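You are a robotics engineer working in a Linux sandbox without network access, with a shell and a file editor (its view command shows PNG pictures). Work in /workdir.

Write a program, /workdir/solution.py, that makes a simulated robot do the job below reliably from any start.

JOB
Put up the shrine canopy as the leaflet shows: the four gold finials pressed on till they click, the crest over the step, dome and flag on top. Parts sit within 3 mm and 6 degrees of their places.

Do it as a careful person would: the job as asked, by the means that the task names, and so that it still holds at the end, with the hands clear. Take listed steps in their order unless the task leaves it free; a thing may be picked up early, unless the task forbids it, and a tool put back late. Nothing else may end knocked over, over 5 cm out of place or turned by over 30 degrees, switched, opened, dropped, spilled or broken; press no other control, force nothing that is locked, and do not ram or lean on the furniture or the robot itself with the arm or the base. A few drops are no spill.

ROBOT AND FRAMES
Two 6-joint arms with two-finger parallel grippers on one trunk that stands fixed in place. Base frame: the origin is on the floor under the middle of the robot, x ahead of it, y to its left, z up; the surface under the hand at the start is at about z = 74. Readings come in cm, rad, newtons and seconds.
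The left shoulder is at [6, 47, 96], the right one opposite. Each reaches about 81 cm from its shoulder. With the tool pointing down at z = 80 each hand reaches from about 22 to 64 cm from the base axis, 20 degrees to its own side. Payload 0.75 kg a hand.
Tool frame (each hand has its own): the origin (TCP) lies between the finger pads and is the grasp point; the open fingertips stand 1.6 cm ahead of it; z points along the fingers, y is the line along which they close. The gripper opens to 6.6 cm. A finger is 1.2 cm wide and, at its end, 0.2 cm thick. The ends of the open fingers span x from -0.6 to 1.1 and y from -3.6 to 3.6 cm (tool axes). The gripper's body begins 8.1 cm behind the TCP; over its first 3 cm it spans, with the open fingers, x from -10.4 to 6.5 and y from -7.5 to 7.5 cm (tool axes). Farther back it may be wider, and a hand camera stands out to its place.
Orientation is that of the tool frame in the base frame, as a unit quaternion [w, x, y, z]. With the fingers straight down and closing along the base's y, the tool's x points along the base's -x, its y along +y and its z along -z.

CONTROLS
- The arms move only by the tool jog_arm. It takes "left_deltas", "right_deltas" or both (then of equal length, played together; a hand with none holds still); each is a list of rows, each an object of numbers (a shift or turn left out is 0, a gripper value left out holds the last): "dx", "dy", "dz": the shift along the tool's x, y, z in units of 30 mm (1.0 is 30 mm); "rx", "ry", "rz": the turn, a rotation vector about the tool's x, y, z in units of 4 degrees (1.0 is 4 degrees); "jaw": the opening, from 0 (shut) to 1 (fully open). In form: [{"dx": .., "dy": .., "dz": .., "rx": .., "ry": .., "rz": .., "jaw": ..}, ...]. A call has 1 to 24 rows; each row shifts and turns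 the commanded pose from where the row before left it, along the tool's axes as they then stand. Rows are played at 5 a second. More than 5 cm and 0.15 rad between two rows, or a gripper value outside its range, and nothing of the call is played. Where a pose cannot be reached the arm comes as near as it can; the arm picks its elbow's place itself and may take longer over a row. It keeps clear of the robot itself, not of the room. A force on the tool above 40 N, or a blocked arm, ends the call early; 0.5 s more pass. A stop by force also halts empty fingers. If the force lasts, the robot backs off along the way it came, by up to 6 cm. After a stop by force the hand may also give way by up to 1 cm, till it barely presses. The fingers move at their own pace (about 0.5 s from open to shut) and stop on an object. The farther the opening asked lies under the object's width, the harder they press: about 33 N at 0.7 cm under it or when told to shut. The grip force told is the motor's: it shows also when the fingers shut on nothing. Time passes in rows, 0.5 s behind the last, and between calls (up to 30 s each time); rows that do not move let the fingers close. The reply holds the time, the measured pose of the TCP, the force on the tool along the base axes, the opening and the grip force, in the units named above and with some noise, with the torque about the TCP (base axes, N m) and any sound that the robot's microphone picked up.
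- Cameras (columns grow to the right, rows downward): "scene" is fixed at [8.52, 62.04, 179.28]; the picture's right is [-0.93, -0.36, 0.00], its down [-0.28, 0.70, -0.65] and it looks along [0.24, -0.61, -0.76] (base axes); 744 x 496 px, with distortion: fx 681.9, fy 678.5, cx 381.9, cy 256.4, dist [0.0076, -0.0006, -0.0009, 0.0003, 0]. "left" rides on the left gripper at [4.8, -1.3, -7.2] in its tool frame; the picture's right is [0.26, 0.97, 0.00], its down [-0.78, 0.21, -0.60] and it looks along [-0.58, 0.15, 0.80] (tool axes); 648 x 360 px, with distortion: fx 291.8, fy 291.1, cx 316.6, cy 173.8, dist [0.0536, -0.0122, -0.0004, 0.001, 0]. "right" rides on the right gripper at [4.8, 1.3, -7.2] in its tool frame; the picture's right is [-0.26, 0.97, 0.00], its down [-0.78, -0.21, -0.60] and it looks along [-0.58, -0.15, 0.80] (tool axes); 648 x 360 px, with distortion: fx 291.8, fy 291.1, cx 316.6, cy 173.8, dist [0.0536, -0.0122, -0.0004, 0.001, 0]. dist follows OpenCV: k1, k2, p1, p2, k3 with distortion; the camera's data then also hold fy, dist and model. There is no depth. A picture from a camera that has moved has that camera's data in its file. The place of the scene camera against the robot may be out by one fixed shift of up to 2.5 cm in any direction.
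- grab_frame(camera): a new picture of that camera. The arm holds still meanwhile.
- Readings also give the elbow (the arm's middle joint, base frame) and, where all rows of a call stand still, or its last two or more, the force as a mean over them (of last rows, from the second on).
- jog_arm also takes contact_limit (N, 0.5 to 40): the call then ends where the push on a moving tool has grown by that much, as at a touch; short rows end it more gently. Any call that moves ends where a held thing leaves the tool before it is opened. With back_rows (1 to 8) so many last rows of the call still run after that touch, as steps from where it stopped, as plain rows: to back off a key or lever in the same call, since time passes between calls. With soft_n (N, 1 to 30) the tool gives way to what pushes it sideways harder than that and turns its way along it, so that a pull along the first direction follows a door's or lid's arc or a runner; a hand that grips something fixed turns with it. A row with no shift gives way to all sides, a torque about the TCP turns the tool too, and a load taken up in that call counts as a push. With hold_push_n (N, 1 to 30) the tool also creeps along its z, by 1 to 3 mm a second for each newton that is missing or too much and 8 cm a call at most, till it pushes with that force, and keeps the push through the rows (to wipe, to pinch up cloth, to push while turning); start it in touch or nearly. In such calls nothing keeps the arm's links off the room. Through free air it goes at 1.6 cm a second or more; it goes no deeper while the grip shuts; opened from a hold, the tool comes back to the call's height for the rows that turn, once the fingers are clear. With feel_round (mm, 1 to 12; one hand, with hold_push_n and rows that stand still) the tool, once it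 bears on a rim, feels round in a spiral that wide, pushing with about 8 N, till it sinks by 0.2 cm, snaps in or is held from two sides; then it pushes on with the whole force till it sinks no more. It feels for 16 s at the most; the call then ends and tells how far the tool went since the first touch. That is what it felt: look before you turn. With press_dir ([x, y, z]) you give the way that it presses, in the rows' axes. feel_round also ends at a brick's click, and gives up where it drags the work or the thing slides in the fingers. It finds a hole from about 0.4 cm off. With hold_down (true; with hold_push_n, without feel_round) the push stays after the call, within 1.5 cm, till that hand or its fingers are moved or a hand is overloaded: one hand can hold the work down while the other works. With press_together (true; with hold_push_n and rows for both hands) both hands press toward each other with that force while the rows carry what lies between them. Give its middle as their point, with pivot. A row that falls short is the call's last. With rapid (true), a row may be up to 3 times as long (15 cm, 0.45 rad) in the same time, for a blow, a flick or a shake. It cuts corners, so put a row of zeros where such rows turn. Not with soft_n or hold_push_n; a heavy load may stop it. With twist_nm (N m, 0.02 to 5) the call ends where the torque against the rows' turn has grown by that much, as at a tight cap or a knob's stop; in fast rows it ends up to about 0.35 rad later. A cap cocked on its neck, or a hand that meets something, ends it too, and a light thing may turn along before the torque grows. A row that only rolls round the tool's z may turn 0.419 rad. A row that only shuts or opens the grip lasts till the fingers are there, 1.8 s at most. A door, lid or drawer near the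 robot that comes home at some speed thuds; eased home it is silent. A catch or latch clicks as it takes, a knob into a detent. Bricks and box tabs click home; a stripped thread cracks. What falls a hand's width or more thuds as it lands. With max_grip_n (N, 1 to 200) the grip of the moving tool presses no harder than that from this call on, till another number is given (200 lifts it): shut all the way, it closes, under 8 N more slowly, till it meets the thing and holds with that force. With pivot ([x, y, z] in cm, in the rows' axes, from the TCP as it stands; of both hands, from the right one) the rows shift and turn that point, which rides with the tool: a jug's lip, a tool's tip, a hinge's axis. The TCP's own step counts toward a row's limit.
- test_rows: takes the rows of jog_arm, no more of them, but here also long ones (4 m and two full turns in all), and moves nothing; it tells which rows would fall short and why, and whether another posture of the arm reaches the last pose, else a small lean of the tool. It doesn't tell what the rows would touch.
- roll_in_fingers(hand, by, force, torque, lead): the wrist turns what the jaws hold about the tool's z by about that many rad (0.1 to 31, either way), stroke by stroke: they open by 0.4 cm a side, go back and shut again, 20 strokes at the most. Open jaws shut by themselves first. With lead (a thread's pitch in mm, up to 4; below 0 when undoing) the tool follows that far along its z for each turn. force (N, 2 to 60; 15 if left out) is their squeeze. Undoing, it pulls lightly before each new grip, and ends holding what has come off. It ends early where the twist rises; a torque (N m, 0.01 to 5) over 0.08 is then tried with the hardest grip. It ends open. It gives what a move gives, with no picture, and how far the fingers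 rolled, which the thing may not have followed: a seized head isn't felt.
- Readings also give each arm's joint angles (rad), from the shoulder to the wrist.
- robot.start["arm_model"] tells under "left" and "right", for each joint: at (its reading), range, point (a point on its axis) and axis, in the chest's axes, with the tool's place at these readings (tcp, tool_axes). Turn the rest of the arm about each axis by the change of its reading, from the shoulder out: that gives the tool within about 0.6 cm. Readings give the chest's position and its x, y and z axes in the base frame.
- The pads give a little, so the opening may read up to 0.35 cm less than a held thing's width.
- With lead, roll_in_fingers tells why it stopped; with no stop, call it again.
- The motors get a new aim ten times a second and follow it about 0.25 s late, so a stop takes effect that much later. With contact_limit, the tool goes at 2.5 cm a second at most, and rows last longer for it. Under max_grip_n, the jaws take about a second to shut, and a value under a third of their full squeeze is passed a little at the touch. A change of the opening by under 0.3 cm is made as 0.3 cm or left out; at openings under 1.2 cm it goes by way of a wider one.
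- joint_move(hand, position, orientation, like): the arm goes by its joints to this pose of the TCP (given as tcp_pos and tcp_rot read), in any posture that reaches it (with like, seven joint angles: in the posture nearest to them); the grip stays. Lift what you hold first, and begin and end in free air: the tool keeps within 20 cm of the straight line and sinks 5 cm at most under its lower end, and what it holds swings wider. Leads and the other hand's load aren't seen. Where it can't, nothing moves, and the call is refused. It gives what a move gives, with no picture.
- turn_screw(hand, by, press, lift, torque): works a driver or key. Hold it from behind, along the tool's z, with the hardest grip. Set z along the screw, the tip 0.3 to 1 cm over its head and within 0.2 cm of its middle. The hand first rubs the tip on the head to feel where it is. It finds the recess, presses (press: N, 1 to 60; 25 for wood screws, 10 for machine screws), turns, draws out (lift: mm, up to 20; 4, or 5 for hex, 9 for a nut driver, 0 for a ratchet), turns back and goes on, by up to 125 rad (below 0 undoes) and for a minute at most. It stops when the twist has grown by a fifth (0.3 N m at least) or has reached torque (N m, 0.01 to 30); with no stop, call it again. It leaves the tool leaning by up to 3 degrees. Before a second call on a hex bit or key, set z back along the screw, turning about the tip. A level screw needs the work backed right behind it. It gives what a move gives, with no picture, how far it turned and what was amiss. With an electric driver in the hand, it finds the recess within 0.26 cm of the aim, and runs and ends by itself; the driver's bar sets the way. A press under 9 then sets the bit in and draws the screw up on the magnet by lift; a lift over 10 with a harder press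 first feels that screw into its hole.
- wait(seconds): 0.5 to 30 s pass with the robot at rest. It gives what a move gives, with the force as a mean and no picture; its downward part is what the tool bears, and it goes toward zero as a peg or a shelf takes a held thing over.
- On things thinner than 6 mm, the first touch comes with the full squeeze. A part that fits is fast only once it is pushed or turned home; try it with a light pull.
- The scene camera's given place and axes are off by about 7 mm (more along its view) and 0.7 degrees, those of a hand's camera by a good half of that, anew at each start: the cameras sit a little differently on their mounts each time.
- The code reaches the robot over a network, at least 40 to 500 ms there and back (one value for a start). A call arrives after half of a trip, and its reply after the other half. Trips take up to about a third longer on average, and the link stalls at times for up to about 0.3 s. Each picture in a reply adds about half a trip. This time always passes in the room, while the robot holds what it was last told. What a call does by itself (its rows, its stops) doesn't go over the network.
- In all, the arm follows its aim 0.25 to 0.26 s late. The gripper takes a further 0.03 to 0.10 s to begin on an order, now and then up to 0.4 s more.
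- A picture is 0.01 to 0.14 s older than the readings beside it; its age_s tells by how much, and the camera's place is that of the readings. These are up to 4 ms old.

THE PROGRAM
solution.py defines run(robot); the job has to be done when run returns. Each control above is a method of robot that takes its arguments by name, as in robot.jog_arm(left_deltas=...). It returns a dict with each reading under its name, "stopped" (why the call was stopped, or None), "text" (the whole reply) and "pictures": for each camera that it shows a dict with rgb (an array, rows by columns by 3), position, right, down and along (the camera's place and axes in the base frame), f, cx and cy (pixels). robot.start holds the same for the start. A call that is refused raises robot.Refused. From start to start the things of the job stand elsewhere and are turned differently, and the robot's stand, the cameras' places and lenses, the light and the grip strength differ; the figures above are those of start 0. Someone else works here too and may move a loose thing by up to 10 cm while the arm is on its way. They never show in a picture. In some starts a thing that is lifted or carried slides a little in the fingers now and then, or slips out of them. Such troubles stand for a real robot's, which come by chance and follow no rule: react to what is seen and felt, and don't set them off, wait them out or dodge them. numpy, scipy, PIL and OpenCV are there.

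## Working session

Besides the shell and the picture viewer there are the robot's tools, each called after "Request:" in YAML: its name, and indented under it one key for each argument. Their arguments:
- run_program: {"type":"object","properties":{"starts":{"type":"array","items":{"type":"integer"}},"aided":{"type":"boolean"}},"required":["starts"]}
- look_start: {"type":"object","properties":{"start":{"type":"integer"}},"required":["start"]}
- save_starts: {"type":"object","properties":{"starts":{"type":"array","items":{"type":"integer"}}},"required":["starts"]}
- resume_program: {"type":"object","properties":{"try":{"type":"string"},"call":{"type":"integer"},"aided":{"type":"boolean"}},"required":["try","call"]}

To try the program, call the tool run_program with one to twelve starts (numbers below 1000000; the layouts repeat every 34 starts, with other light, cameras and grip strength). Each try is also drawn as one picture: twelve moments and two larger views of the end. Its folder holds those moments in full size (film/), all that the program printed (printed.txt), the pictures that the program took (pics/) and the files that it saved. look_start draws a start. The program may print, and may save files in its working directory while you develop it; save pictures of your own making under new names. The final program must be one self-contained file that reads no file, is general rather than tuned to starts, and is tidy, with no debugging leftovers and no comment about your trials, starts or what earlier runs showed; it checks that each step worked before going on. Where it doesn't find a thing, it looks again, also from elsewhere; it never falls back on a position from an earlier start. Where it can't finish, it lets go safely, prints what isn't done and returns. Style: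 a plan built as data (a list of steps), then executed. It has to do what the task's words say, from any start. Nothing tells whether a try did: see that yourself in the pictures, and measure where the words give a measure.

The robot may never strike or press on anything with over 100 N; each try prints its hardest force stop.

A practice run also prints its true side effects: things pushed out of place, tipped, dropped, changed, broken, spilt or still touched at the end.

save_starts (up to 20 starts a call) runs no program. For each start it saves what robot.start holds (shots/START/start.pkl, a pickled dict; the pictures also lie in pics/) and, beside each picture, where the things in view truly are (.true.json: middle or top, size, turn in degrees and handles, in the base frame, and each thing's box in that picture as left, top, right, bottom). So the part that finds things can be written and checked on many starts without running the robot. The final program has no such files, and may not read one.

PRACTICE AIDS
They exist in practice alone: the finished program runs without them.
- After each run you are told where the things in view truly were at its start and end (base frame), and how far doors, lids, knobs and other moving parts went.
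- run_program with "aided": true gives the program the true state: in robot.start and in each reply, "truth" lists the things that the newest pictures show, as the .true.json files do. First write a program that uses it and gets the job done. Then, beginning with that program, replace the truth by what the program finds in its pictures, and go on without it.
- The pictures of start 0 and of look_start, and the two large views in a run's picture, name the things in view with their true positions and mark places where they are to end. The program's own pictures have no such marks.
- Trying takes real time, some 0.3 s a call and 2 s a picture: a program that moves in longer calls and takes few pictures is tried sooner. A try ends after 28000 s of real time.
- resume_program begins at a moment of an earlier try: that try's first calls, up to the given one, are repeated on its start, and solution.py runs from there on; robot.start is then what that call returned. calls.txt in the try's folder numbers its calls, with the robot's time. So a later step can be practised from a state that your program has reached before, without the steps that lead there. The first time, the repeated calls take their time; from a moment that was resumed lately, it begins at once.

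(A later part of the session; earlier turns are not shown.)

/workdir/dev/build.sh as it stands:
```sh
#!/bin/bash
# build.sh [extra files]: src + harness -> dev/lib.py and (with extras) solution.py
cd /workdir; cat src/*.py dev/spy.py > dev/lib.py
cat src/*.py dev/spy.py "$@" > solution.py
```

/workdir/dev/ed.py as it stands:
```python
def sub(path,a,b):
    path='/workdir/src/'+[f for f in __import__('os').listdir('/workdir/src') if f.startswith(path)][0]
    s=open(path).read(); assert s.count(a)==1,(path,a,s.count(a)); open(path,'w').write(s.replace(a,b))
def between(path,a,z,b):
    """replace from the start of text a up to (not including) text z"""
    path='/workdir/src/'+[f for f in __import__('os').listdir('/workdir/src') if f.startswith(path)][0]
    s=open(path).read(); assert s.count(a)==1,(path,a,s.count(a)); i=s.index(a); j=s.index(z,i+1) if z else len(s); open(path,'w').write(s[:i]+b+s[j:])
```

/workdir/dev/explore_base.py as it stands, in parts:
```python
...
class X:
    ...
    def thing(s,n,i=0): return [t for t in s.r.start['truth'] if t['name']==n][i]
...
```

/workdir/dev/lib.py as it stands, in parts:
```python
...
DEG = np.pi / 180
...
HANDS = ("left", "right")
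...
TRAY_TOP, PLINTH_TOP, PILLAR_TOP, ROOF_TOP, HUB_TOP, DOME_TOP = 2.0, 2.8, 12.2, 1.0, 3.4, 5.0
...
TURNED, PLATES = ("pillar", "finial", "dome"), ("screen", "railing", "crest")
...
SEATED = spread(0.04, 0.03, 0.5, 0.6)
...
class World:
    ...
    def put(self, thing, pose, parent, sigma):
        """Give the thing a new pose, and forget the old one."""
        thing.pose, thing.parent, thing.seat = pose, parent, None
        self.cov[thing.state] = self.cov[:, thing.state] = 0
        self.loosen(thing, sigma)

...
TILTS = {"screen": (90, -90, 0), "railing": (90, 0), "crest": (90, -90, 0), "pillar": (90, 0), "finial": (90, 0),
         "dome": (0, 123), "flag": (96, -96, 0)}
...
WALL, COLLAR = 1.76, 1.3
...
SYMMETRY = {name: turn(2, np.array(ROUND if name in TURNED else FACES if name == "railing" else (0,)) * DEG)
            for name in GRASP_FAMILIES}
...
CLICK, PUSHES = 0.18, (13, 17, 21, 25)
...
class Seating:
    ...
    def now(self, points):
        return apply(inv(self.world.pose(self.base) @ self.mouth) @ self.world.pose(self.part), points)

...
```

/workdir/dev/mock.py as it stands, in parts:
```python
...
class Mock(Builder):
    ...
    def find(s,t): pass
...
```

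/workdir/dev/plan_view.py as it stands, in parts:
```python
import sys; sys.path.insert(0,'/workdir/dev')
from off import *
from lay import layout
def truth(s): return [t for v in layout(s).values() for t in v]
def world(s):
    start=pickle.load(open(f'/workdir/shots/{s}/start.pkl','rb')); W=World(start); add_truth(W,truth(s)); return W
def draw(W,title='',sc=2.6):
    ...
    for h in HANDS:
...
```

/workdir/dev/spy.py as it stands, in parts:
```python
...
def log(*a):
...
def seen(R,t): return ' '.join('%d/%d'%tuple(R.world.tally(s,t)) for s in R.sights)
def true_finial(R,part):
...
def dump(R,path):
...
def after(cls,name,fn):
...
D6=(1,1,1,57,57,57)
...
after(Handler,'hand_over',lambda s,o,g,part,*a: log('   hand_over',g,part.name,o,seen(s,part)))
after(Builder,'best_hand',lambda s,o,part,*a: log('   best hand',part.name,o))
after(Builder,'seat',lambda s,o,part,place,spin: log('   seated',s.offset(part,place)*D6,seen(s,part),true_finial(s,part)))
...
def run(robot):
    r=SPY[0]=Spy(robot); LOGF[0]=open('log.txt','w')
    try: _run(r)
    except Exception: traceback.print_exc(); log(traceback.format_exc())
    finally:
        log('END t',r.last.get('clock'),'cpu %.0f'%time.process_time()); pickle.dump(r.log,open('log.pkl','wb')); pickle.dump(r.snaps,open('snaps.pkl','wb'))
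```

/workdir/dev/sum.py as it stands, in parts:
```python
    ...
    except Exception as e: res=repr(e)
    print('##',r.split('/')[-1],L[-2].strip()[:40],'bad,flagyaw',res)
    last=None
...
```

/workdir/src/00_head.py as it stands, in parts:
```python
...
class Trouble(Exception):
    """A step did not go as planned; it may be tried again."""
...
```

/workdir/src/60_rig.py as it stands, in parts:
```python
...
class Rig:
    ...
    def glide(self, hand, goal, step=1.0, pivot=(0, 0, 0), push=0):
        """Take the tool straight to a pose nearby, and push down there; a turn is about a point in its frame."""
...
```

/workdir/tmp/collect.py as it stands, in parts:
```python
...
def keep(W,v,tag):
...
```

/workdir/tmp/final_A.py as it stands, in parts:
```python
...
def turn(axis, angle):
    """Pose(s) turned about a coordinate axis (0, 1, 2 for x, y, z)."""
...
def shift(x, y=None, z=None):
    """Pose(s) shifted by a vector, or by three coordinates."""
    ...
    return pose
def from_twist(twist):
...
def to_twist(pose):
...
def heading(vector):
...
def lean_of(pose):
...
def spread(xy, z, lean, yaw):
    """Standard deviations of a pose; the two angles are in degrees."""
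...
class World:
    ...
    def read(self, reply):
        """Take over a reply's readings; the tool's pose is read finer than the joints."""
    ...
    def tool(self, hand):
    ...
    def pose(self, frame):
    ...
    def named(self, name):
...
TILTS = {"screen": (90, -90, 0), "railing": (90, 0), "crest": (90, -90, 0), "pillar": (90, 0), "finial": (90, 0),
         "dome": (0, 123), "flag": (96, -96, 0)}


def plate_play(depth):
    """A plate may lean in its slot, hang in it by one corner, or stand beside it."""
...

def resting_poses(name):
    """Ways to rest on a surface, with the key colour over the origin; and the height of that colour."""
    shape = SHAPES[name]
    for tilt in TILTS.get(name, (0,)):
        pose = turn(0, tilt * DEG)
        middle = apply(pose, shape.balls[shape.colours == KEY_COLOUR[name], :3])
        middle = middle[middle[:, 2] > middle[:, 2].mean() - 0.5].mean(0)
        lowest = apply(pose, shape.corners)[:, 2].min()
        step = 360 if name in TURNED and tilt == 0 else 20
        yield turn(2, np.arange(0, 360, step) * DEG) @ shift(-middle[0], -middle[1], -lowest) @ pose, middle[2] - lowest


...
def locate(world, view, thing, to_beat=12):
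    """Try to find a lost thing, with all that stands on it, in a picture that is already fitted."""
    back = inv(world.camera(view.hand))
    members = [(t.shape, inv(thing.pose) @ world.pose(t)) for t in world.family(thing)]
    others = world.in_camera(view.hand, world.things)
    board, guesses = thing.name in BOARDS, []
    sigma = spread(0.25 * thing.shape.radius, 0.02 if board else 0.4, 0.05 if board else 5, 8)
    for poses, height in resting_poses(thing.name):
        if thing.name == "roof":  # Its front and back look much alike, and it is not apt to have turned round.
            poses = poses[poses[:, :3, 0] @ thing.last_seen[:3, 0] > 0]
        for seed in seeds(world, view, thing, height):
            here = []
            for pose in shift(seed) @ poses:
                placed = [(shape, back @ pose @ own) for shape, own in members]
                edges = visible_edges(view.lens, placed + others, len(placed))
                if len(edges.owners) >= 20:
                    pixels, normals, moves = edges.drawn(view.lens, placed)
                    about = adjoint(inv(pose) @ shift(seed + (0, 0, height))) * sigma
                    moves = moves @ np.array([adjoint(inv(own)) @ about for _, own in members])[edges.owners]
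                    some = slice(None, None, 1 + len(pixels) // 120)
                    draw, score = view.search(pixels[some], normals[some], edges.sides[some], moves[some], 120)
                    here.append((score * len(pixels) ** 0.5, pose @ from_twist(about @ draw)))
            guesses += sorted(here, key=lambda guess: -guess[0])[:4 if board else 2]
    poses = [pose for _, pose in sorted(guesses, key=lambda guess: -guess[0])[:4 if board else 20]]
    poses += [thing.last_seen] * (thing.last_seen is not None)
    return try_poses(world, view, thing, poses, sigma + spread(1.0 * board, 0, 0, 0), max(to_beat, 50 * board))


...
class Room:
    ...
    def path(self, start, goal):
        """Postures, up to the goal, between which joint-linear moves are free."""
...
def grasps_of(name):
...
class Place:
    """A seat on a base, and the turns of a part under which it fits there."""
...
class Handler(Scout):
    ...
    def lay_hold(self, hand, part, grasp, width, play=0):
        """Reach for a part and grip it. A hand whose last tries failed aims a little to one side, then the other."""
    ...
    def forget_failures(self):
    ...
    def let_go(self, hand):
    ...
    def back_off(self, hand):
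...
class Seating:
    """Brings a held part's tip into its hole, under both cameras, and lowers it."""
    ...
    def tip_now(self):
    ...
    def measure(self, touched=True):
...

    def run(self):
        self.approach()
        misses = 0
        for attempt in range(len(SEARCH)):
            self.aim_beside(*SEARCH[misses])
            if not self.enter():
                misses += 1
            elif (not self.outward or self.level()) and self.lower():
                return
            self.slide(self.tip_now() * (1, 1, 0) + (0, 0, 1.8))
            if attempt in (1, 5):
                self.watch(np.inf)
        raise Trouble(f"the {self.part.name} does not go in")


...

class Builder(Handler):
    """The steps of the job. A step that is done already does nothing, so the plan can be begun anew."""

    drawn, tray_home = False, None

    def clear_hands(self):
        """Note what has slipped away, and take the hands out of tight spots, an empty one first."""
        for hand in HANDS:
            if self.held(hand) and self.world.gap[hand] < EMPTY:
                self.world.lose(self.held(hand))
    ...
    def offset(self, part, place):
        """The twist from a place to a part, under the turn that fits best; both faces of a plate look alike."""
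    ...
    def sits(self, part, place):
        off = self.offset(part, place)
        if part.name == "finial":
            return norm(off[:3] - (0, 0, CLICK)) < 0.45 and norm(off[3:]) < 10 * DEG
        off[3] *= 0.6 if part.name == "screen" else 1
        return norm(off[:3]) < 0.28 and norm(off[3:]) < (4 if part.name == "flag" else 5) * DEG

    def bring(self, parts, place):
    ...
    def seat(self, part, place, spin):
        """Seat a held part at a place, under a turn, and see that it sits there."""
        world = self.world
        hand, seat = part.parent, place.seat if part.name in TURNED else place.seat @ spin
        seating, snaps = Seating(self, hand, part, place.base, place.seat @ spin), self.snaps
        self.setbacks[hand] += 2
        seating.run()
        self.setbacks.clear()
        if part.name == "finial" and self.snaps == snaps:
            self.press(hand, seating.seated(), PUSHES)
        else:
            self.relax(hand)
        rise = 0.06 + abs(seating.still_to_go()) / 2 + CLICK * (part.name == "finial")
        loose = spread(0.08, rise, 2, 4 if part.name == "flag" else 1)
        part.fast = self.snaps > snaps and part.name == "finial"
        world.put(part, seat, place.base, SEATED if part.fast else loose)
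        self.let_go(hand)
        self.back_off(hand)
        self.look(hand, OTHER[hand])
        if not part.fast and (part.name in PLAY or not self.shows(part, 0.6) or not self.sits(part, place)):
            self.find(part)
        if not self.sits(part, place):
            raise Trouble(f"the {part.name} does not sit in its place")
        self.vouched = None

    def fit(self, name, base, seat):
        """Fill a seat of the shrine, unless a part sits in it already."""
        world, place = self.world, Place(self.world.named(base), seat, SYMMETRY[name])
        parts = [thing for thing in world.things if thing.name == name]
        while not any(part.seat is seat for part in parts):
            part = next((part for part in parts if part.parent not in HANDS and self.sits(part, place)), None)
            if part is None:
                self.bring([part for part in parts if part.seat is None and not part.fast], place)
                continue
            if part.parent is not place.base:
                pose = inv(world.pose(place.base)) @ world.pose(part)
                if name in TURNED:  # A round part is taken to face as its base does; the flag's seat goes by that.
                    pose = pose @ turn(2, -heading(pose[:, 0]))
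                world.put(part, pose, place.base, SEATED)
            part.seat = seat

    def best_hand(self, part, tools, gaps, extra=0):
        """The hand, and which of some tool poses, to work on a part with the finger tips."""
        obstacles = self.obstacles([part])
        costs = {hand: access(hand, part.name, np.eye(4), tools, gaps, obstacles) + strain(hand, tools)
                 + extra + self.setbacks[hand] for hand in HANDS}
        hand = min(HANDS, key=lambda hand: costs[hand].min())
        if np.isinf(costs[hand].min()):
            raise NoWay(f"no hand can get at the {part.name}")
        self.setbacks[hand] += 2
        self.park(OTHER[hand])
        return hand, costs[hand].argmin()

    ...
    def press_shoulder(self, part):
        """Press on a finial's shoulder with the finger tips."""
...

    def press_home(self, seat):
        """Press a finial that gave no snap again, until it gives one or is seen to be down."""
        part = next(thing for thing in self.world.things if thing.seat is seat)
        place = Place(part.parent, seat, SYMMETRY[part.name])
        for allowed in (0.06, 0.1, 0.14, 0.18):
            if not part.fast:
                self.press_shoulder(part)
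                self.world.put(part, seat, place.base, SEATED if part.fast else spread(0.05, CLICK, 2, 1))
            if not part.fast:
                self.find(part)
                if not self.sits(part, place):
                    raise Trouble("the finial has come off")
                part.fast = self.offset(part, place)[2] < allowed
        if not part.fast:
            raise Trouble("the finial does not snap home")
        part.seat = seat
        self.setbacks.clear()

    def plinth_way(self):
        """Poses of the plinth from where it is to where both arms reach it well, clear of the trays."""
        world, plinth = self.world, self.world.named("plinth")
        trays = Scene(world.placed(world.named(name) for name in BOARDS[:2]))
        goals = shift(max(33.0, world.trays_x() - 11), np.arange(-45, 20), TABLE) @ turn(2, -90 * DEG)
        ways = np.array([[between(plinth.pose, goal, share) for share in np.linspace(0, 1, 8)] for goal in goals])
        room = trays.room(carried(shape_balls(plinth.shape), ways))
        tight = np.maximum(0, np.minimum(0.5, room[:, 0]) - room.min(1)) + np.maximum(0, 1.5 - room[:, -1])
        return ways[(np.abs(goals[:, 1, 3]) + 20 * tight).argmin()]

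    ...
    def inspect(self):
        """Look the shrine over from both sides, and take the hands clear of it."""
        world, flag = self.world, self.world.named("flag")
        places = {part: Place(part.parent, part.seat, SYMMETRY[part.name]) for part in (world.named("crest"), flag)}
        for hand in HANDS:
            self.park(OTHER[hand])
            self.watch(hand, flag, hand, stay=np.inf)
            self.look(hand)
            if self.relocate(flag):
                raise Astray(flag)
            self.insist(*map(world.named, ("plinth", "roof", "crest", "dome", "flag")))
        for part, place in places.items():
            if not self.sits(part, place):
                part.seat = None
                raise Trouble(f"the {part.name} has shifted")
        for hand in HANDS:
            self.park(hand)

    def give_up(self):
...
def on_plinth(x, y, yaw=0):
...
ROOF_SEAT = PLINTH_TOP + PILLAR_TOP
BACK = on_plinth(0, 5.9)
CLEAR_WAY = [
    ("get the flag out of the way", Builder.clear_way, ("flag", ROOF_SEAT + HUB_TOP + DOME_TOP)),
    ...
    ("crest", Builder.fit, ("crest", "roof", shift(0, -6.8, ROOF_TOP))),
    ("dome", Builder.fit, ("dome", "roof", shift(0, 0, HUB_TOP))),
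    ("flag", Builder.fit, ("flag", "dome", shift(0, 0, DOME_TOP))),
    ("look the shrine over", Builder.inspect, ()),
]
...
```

View /workdir/tmp/m1.png

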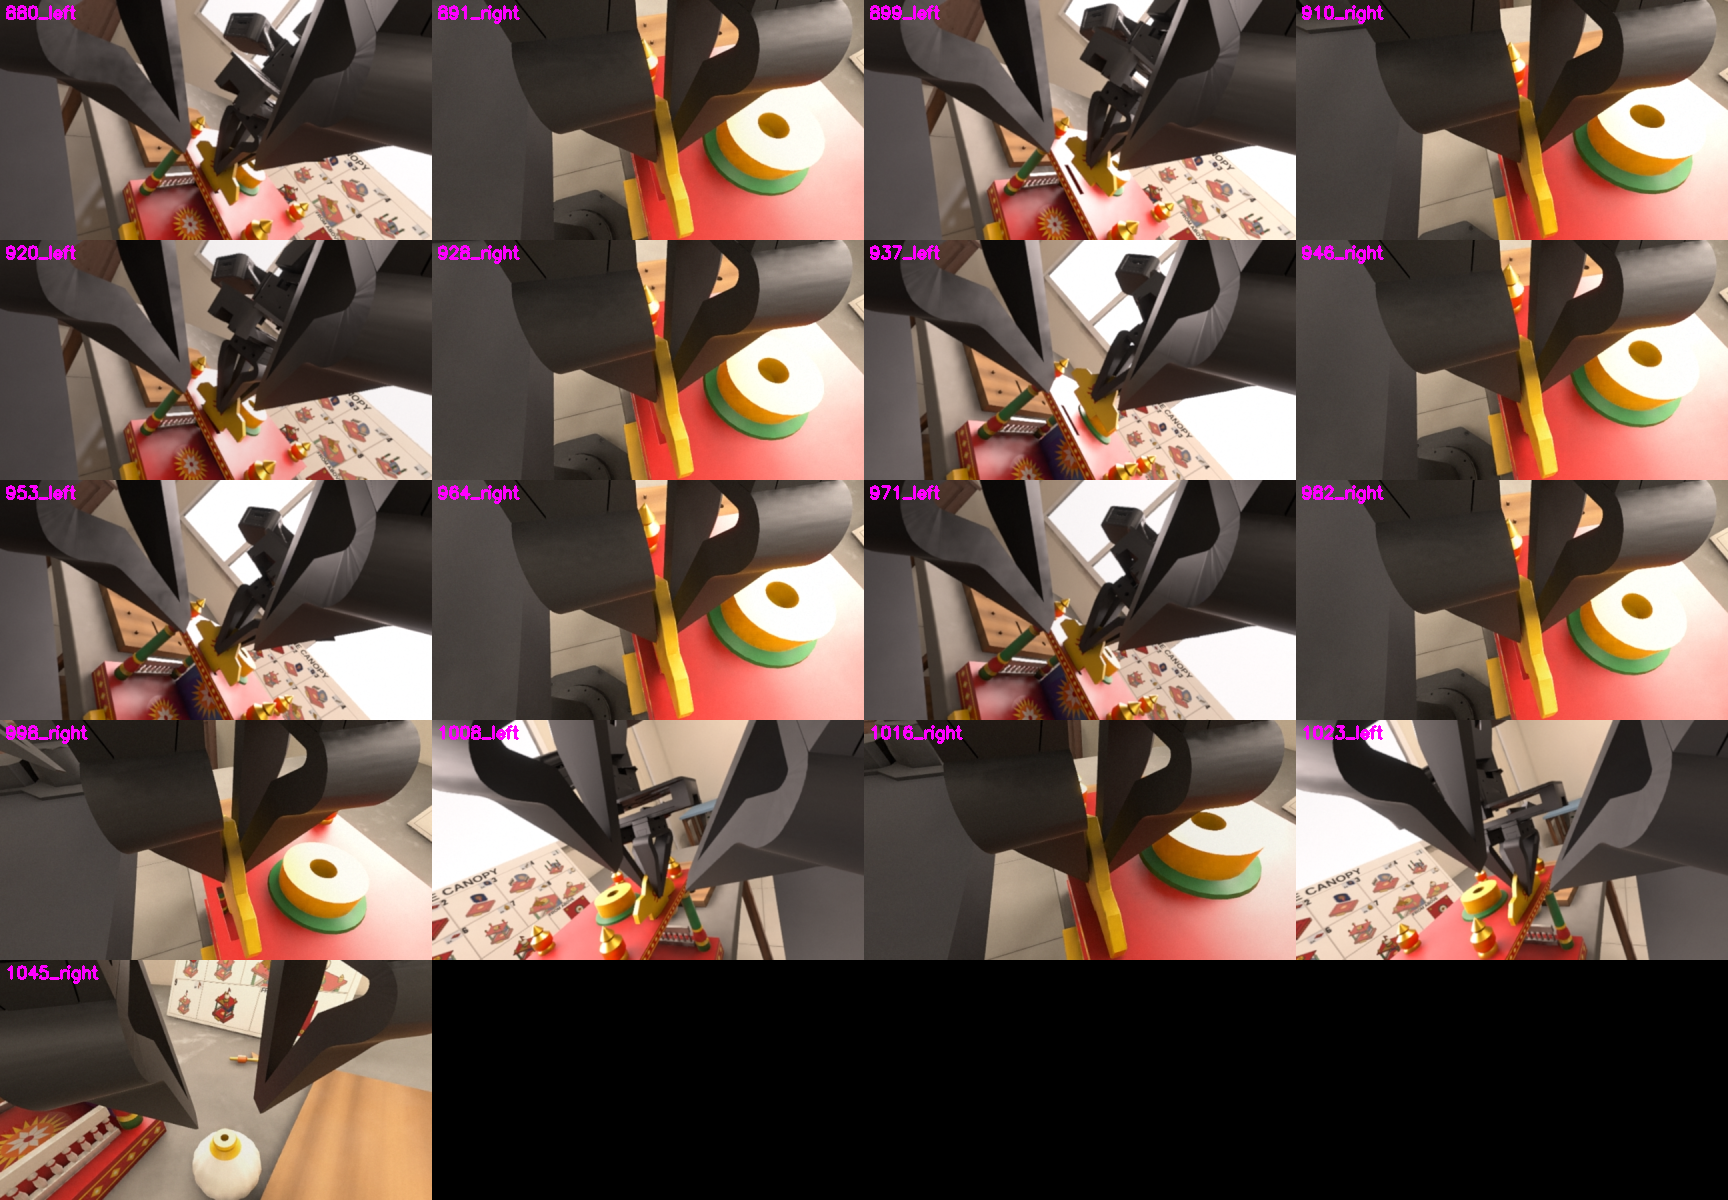

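```bash
cd /workdir && python3 - <<'E'
import sys; sys.path.insert(0,'dev')
from ed import *
# F: propped-up dome
sub('45','''         "dome": (0, 123), "flag": (96, -96, 0)}
''','''         "dome": (0, 123), "flag": (96, -96, 0)}
# Further tilts that a thing can have where it has fallen among others.
PROPPED = {"dome": (45, 72, 98)}
''')
sub('45','''def resting_poses(name):
''','''def resting_poses(name, fallen=False):
''')
sub('45','for tilt in TILTS.get(name, (0,)):','for tilt in TILTS.get(name, (0,)) + PROPPED.get(name, ()) * fallen:')
sub('45','for poses, height in resting_poses(thing.name):','for poses, height in resting_poses(thing.name, world.calibrated):')
# D: flag
sub('85','''    def run(self):
''','''    def square_up(self):
        """Take out the twist that a round peg lets a part keep."""
        for _ in range(3):
            if abs(heading(np.diff(self.now([(0, 0, 0), (1, 0, 0)]), axis=0)[0])) > 1.5 * DEG:
                self.glide(self.tip_now() * (0, 0, 1), 0, 0.4)
                self.measure()

    def run(self):
''')
sub('90','''        self.setbacks.clear()
        if part.name == "finial" and self.snaps == snaps:
''','''        self.setbacks.clear()
        if part.name == "flag":
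            seating.square_up()
        if part.name == "finial" and self.snaps == snaps:
''')
sub('90','''        off = self.offset(part, place)
        if part.name == "finial":
            return norm(off[:3] - (0, 0, CLICK)) < 0.45 and norm(off[3:]) < 10 * DEG
        off[3] *= 0.6 if part.name == "screen" else 1
        return norm(off[:3]) < 0.28 and norm(off[3:]) < (4 if part.name == "flag" else 5) * DEG
''','''        """Whether a part is in its place; a finial need not be pressed home for that, nor the flag turned right."""
        off = self.offset(part, place)
        if part.name == "finial":
            return norm(off[:3] - (0, 0, CLICK)) < 0.45 and norm(off[3:]) < 10 * DEG
        if part.name == "flag":
            return norm(off[:3]) < 0.28 and lean_of(from_twist(off)) < 5 * DEG
        off[3] *= 0.6 if part.name == "screen" else 1
        return norm(off[:3]) < 0.28 and norm(off[3:]) < 5 * DEG
''')
sub('90','''    def plinth_way(self):
''','''    def check_finials(self):
        """See whether the work on the crest has sprung a finial, and press that home again."""
        if self.world.named("dome").seat is not None:
            return
        for part in [thing for thing in self.world.things if thing.name == "finial"]:
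            place = Place(part.parent, part.seat, SYMMETRY["finial"])
            part.fast = self.seen_down(part, place, CLICK / 2)
            self.press_home(place.seat)

    def point_flag(self, seat):
        """Turn the flag in its hole, by its collar, until the pennant points the right way."""
        world, flag, grasps = self.world, self.world.named("flag"), grasps_of("flag")
        place, by_collar = Place(flag.parent, seat, SYMMETRY["flag"]), grasps.widths == COLLAR
        for _ in range(10):
            flag.seat, twist = seat, self.offset(flag, place)[5]
            if abs(twist) < ASKEW:
                return
            tools, step = grasps.tools[by_collar], turn(2, np.clip(-twist, -0.5, 0.5))
            hand, index = self.best_hand(flag, world.pose(flag) @ tools, grasps.widths[by_collar],
                                         grasps.costs[by_collar])
            self.lay_hold(hand, flag, tools[index], COLLAR)
            hold = inv(world.pose(flag)) @ world.tool(hand)
            self.glide(hand, world.pose(flag) @ step @ hold, 0.4, inv(hold)[:3, 3])
            self.let_go(hand)
            world.put(flag, flag.pose @ step, place.base, spread(0.05, 0.05, 2, 4))
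            self.back_off(hand)
            self.forget_failures()
            self.setbacks.clear()
            self.find(flag)
            if not self.sits(flag, place):
                raise Trouble("the flag has come off")
        raise Trouble("the flag does not turn")

    def plinth_way(self):
''')
between('90','    def press_home(self, seat):','    def check_finials','''    def seen_down(self, part, place, allowed):
        """Measure a finial's height afresh; tell whether it is no more than so much above its seat."""
        self.world.put(part, place.seat, place.base, spread(0.05, CLICK, 2, 1))
        part.fast = False
        self.find(part)
        if not self.sits(part, place):
            raise Trouble("a finial has come off")
        part.seat = place.seat
        return self.offset(part, place)[2] < allowed

    def press_home(self, seat):
        """Press a finial that gave no snap again, until it gives one or is seen to be down."""
        part = next(thing for thing in self.world.things if thing.seat is seat)
        place = Place(part.parent, seat, SYMMETRY[part.name])
        for allowed in (0.06, 0.1, 0.14, 0.18):
            if not part.fast:
                self.press_shoulder(part)
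                self.world.put(part, seat, place.base, SEATED)
                part.fast = part.fast or self.seen_down(part, place, allowed)
        if not part.fast:
            raise Trouble("the finial does not snap home")
        part.seat = seat
        self.setbacks.clear()

''')
sub('90','''class Builder(Handler):
''','''ASKEW = 3.5 * DEG  # A flag that is turned farther than this from its place is put right.


class Builder(Handler):
''')
sub('90','''                raise Trouble(f"the {part.name} has shifted")
''','''                raise Trouble(f"the {part.name} has shifted")
        if abs(self.offset(flag, places[flag])[5]) > ASKEW:
            raise Trouble("the flag has turned")
''')
sub('95','''    ("dome", Builder.fit,''','''    ("see that the finials are still down", Builder.check_finials, ()),
    ("dome", Builder.fit,''')
sub('95','''    ("flag", Builder.fit, ("flag", "dome", shift(0, 0, DOME_TOP))),
''','''    ("flag", Builder.fit, ("flag", "dome", FLAG_SEAT)),
    ("point the flag", Builder.point_flag, (FLAG_SEAT,)),
''')
sub('95','''BACK = on_plinth(0, 5.9)
''','''BACK, FLAG_SEAT = on_plinth(0, 5.9), shift(0, 0, DOME_TOP)
''')
s=open('dev/spy.py').read()
s=s.replace("after(Builder,'best_hand'","after(Builder,'seen_down',lambda s,o,part,place,allowed: log('   seen down',o,s.offset(part,place)*D6,seen(s,part),true_finial(s,part)))\nbefore(Builder,'point_flag',lambda s,seat: log('   point flag',to_twist(inv(seat)@s.world.named('flag').pose)*D6))\nafter(Builder,'best_hand'")
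s=s.replace("'cpu %.0f'%time.process_time()); pickle.dump(r.log","'cpu %.0f'%time.process_time(),'MB',__import__('resource').getrusage(0).ru_maxrss//1024); pickle.dump(r.log")
open('dev/spy.py','w').write(s)
E
sed -i 's/L\[-2\].strip()\[:40\]/L[-2].strip()[:50]/' dev/sum.py
bash dev/build.sh && cat dev/mock.py | head -70
```

```text
"""mock.py starts...: plays the plan without physics or pictures"""
import sys; sys.path.insert(0,'/workdir/dev')
from plan_view import *
import lib
NOISE=float(os.environ.get('NOISE',1))
def lying_dome(W,s):
    d=[t for t in truth(s) if t['name']=='dome']
    if d and d[0]['tilt']>20:
        d=d[0]; poses,_=list(resting_poses('dome'))[1]
        W.put(W.named('dome'),shift(d['centre'][0],d['centre'][1],TABLE)@turn(2,d['yaw']*DEG)@poses[0],None,SEATED)
    f=[t for t in truth(s) if t['name']=='saffron flag']
    if W.named('flag').lost:
        c=f[0]['centre'] if f else (W.trays_x(),-60,0); W.put(W.named('flag'),shift(c[0],c[1],75.4),None,SEATED)
class Mock(Builder):
    def __init__(s,n):
        s.rng=np.random.default_rng(n); var,n=divmod(n,100)
        class R: start=pickle.load(open(f'/workdir/shots/{n}/start.pkl','rb'))
        super().__init__(R); add_truth(s.world,truth(n)); lying_dome(s.world,n); s.surveyed=True; s.notes=[]; W=s.world
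        f=W.named('flag')
        if var%2 and lean_of(f.pose)>1: c=shift(1.35,0,2.05); f.pose=f.pose@c@turn(2,np.pi)@inv(c)
        s.backdrop=shift(max(W.trays_x()+17,*(W.named(k).pose[0,3]+8 for k in('flag','dome'))),0,TABLE); s.moves=0
        for h in HANDS: W.joints[h]=HOME[h]; s.aim[h]=HOME[h]
    def call(s,*a,**k): pass
    def aims(s,hand,P): return [(p,p) for p in P]
    def swing(s,hand,aim): s.aim[hand]=s.world.joints[hand]=aim; s.moves+=1
    def play(s,hand,aims,pause=1): s.aim[hand]=s.world.joints[hand]=aims[-1]
    def relax(s,hand): pass
    def push_on(s,hand): return 0
    def jaws(s,hand,gap): s.world.gap[hand]=gap if gap else s.want
    def grip(s,hand,part,grasp,width):
        s.want=width-.1; n=s.rng.normal(size=6)*(.1,0,.1,0,1.5*DEG,0)*NOISE; return from_twist(n)@super().grip(hand,part,grasp,width)
    def press(s,hand,goal,pushes):
        s.glide(hand,goal); ok=bool(s.held(hand))!=bool(os.environ.get('SH')); s.snaps+=ok; return ok
    def look(s,*h): s.sights=[{}]
    def shows(s,t,e=0): return True
    def find(s,t): pass
    def relocate(s,t): return False
    def watch(s,*a,**k):
        if not os.environ.get('FAST'): super().watch(*a,**k)
    def pick(s,hand,part,lean,index): s.notes.append('%s%s%d'%(part.name[:2],hand[0].upper(),np.degrees(lean_of(grasps_of(part.name).tools[index]@DOWN)).round())); super().pick(hand,part,lean,index)
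    def hand_over(s,*a):
        r=super().hand_over(*a); s.notes.append('>' if r else 'x'); return r
    def draw(s,b,*a): s.notes.append('DRAW-'+b.name[:2]); super().draw(b,*a)
    def set_down(s,*a): s.notes.append('DOWN'); super().set_down(*a)
if os.environ.get('V'): lib.log=lambda *a:any(k in str(a[0]) for k in os.environ['V'].split(',')) and print(*a)
if __name__=='__main__':
  for n in map(int,sys.argv[1:]):
    M=Mock(n); t0=time.process_time(); lib.Builder=lambda r:M; lib.print=lambda *a:(lambda t:t in M.notes or M.notes.append(t))('[%s]'%' '.join(a).replace('no grasp leads from the','nograsp').replace('to its place','')[:60])
    try: lib._run(None)
    except Exception: traceback.print_exc()
    print(n,'cpu %.0f'%(time.process_time()-t0),M.moves,' '.join(M.notes).replace('[The shrine canopy is up.]','OK')[:600],flush=True)
```

```bash
cd /workdir && python3 - <<'E'
import sys; sys.path.insert(0,'dev')
from ed import *
between('90','''    def fit(self, name, base, seat):''','    def best_hand','''    def note_seated(self, part, place):
        world = self.world
        if part.parent is not place.base:
            pose = inv(world.pose(place.base)) @ world.pose(part)
            if part.name in TURNED:  # A round part is taken to face as its base does; the flag's seat goes by that.
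                pose = pose @ turn(2, -heading(pose[:, 0]))
            world.put(part, pose, place.base, SEATED)
        part.seat = place.seat

    def see_seated(self, part, place):
        """Look at a part that was seated before; it has to sit in its place still."""
        self.find(part)
        if not self.sits(part, place):
            raise Trouble(f"the {part.name} has come off")
        self.note_seated(part, place)

    def fit(self, name, base, seat):
        """Fill a seat of the shrine, unless a part sits in it already."""
        place = Place(self.world.named(base), seat, SYMMETRY[name])
        parts = [thing for thing in self.world.things if thing.name == name]
        while not any(part.seat is seat for part in parts):
            part = next((part for part in parts if part.parent not in HANDS and self.sits(part, place)), None)
            if part is None:
                self.bring([part for part in parts if part.seat is None and not part.fast], place)
            else:
                self.note_seated(part, place)

''')
sub('90','''        self.find(part)
        if not self.sits(part, place):
            raise Trouble("a finial has come off")
        part.seat = place.seat
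''','''        self.see_seated(part, place)
''')
sub('90','''            flag.seat, twist = seat, self.offset(flag, place)[5]
''','''            twist = self.offset(flag, place)[5]
''')
sub('90','''            self.find(flag)
            if not self.sits(flag, place):
                raise Trouble("the flag has come off")
''','''            self.see_seated(flag, place)
''')
E
cat > dev/x_twist.py <<'E'


# ---- test hook: seat the flag askew, and doubt one finial
_start=int(os.getcwd().split('start')[-1]) if 'start' in os.getcwd() else 1
_TW={163:12,165:-40,171:8,173:-15,1:-40}.get(_start,0)
if _TW:
    _init=Seating.__init__
    def _twisted(s,rig,hand,part,base,seat):
        _init(s,rig,hand,part,base,seat@turn(2,_TW*DEG) if part.name=='flag' else seat)
    Seating.__init__=_twisted
    _sd=Builder.seen_down; _n=[0]
    def _doubt(s,part,place,allowed):
        out=_sd(s,part,place,allowed)
        if allowed==CLICK/2:
            _n[0]+=1
            if _n[0]==1+_start//2%4: return False
        return out
    Builder.seen_down=_doubt
E
bash dev/build.sh && (FAST=1 OMP_NUM_THREADS=1 python3 dev/mock.py 21 31 & OMP_NUM_THREADS=1 python3 dev/mock.py 27; wait)
```

```text
21 cpu 64 83 DRAW-pl flR105 DOWN scL15 raL30 raL16 piL30 piL0 piL15 piL0 roR12 fiL30 fiL15 fiL0 fiL0 crR0 doR15 flR105 > OK
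27 cpu 79 156 doR0 DRAW-pl scR45 raR8 raR16 piR15 piR30 piR45 piL30 roR0 fiR0 fiR15 fiR15 fiR30 crR0 doR0 flR0 OK
31 cpu 17 99 doR0 DRAW-pl scL45 raL45 > raL16 piL60 piL15 piL45 piL15 roR0 fiL15 x DOWN fiR15 fiL45 fiL15 fiL15 crR0 doR0 flR90 > OK
```

```bash
cd /workdir && bash dev/build.sh dev/x_twist.py
```

```text
(no output)
```

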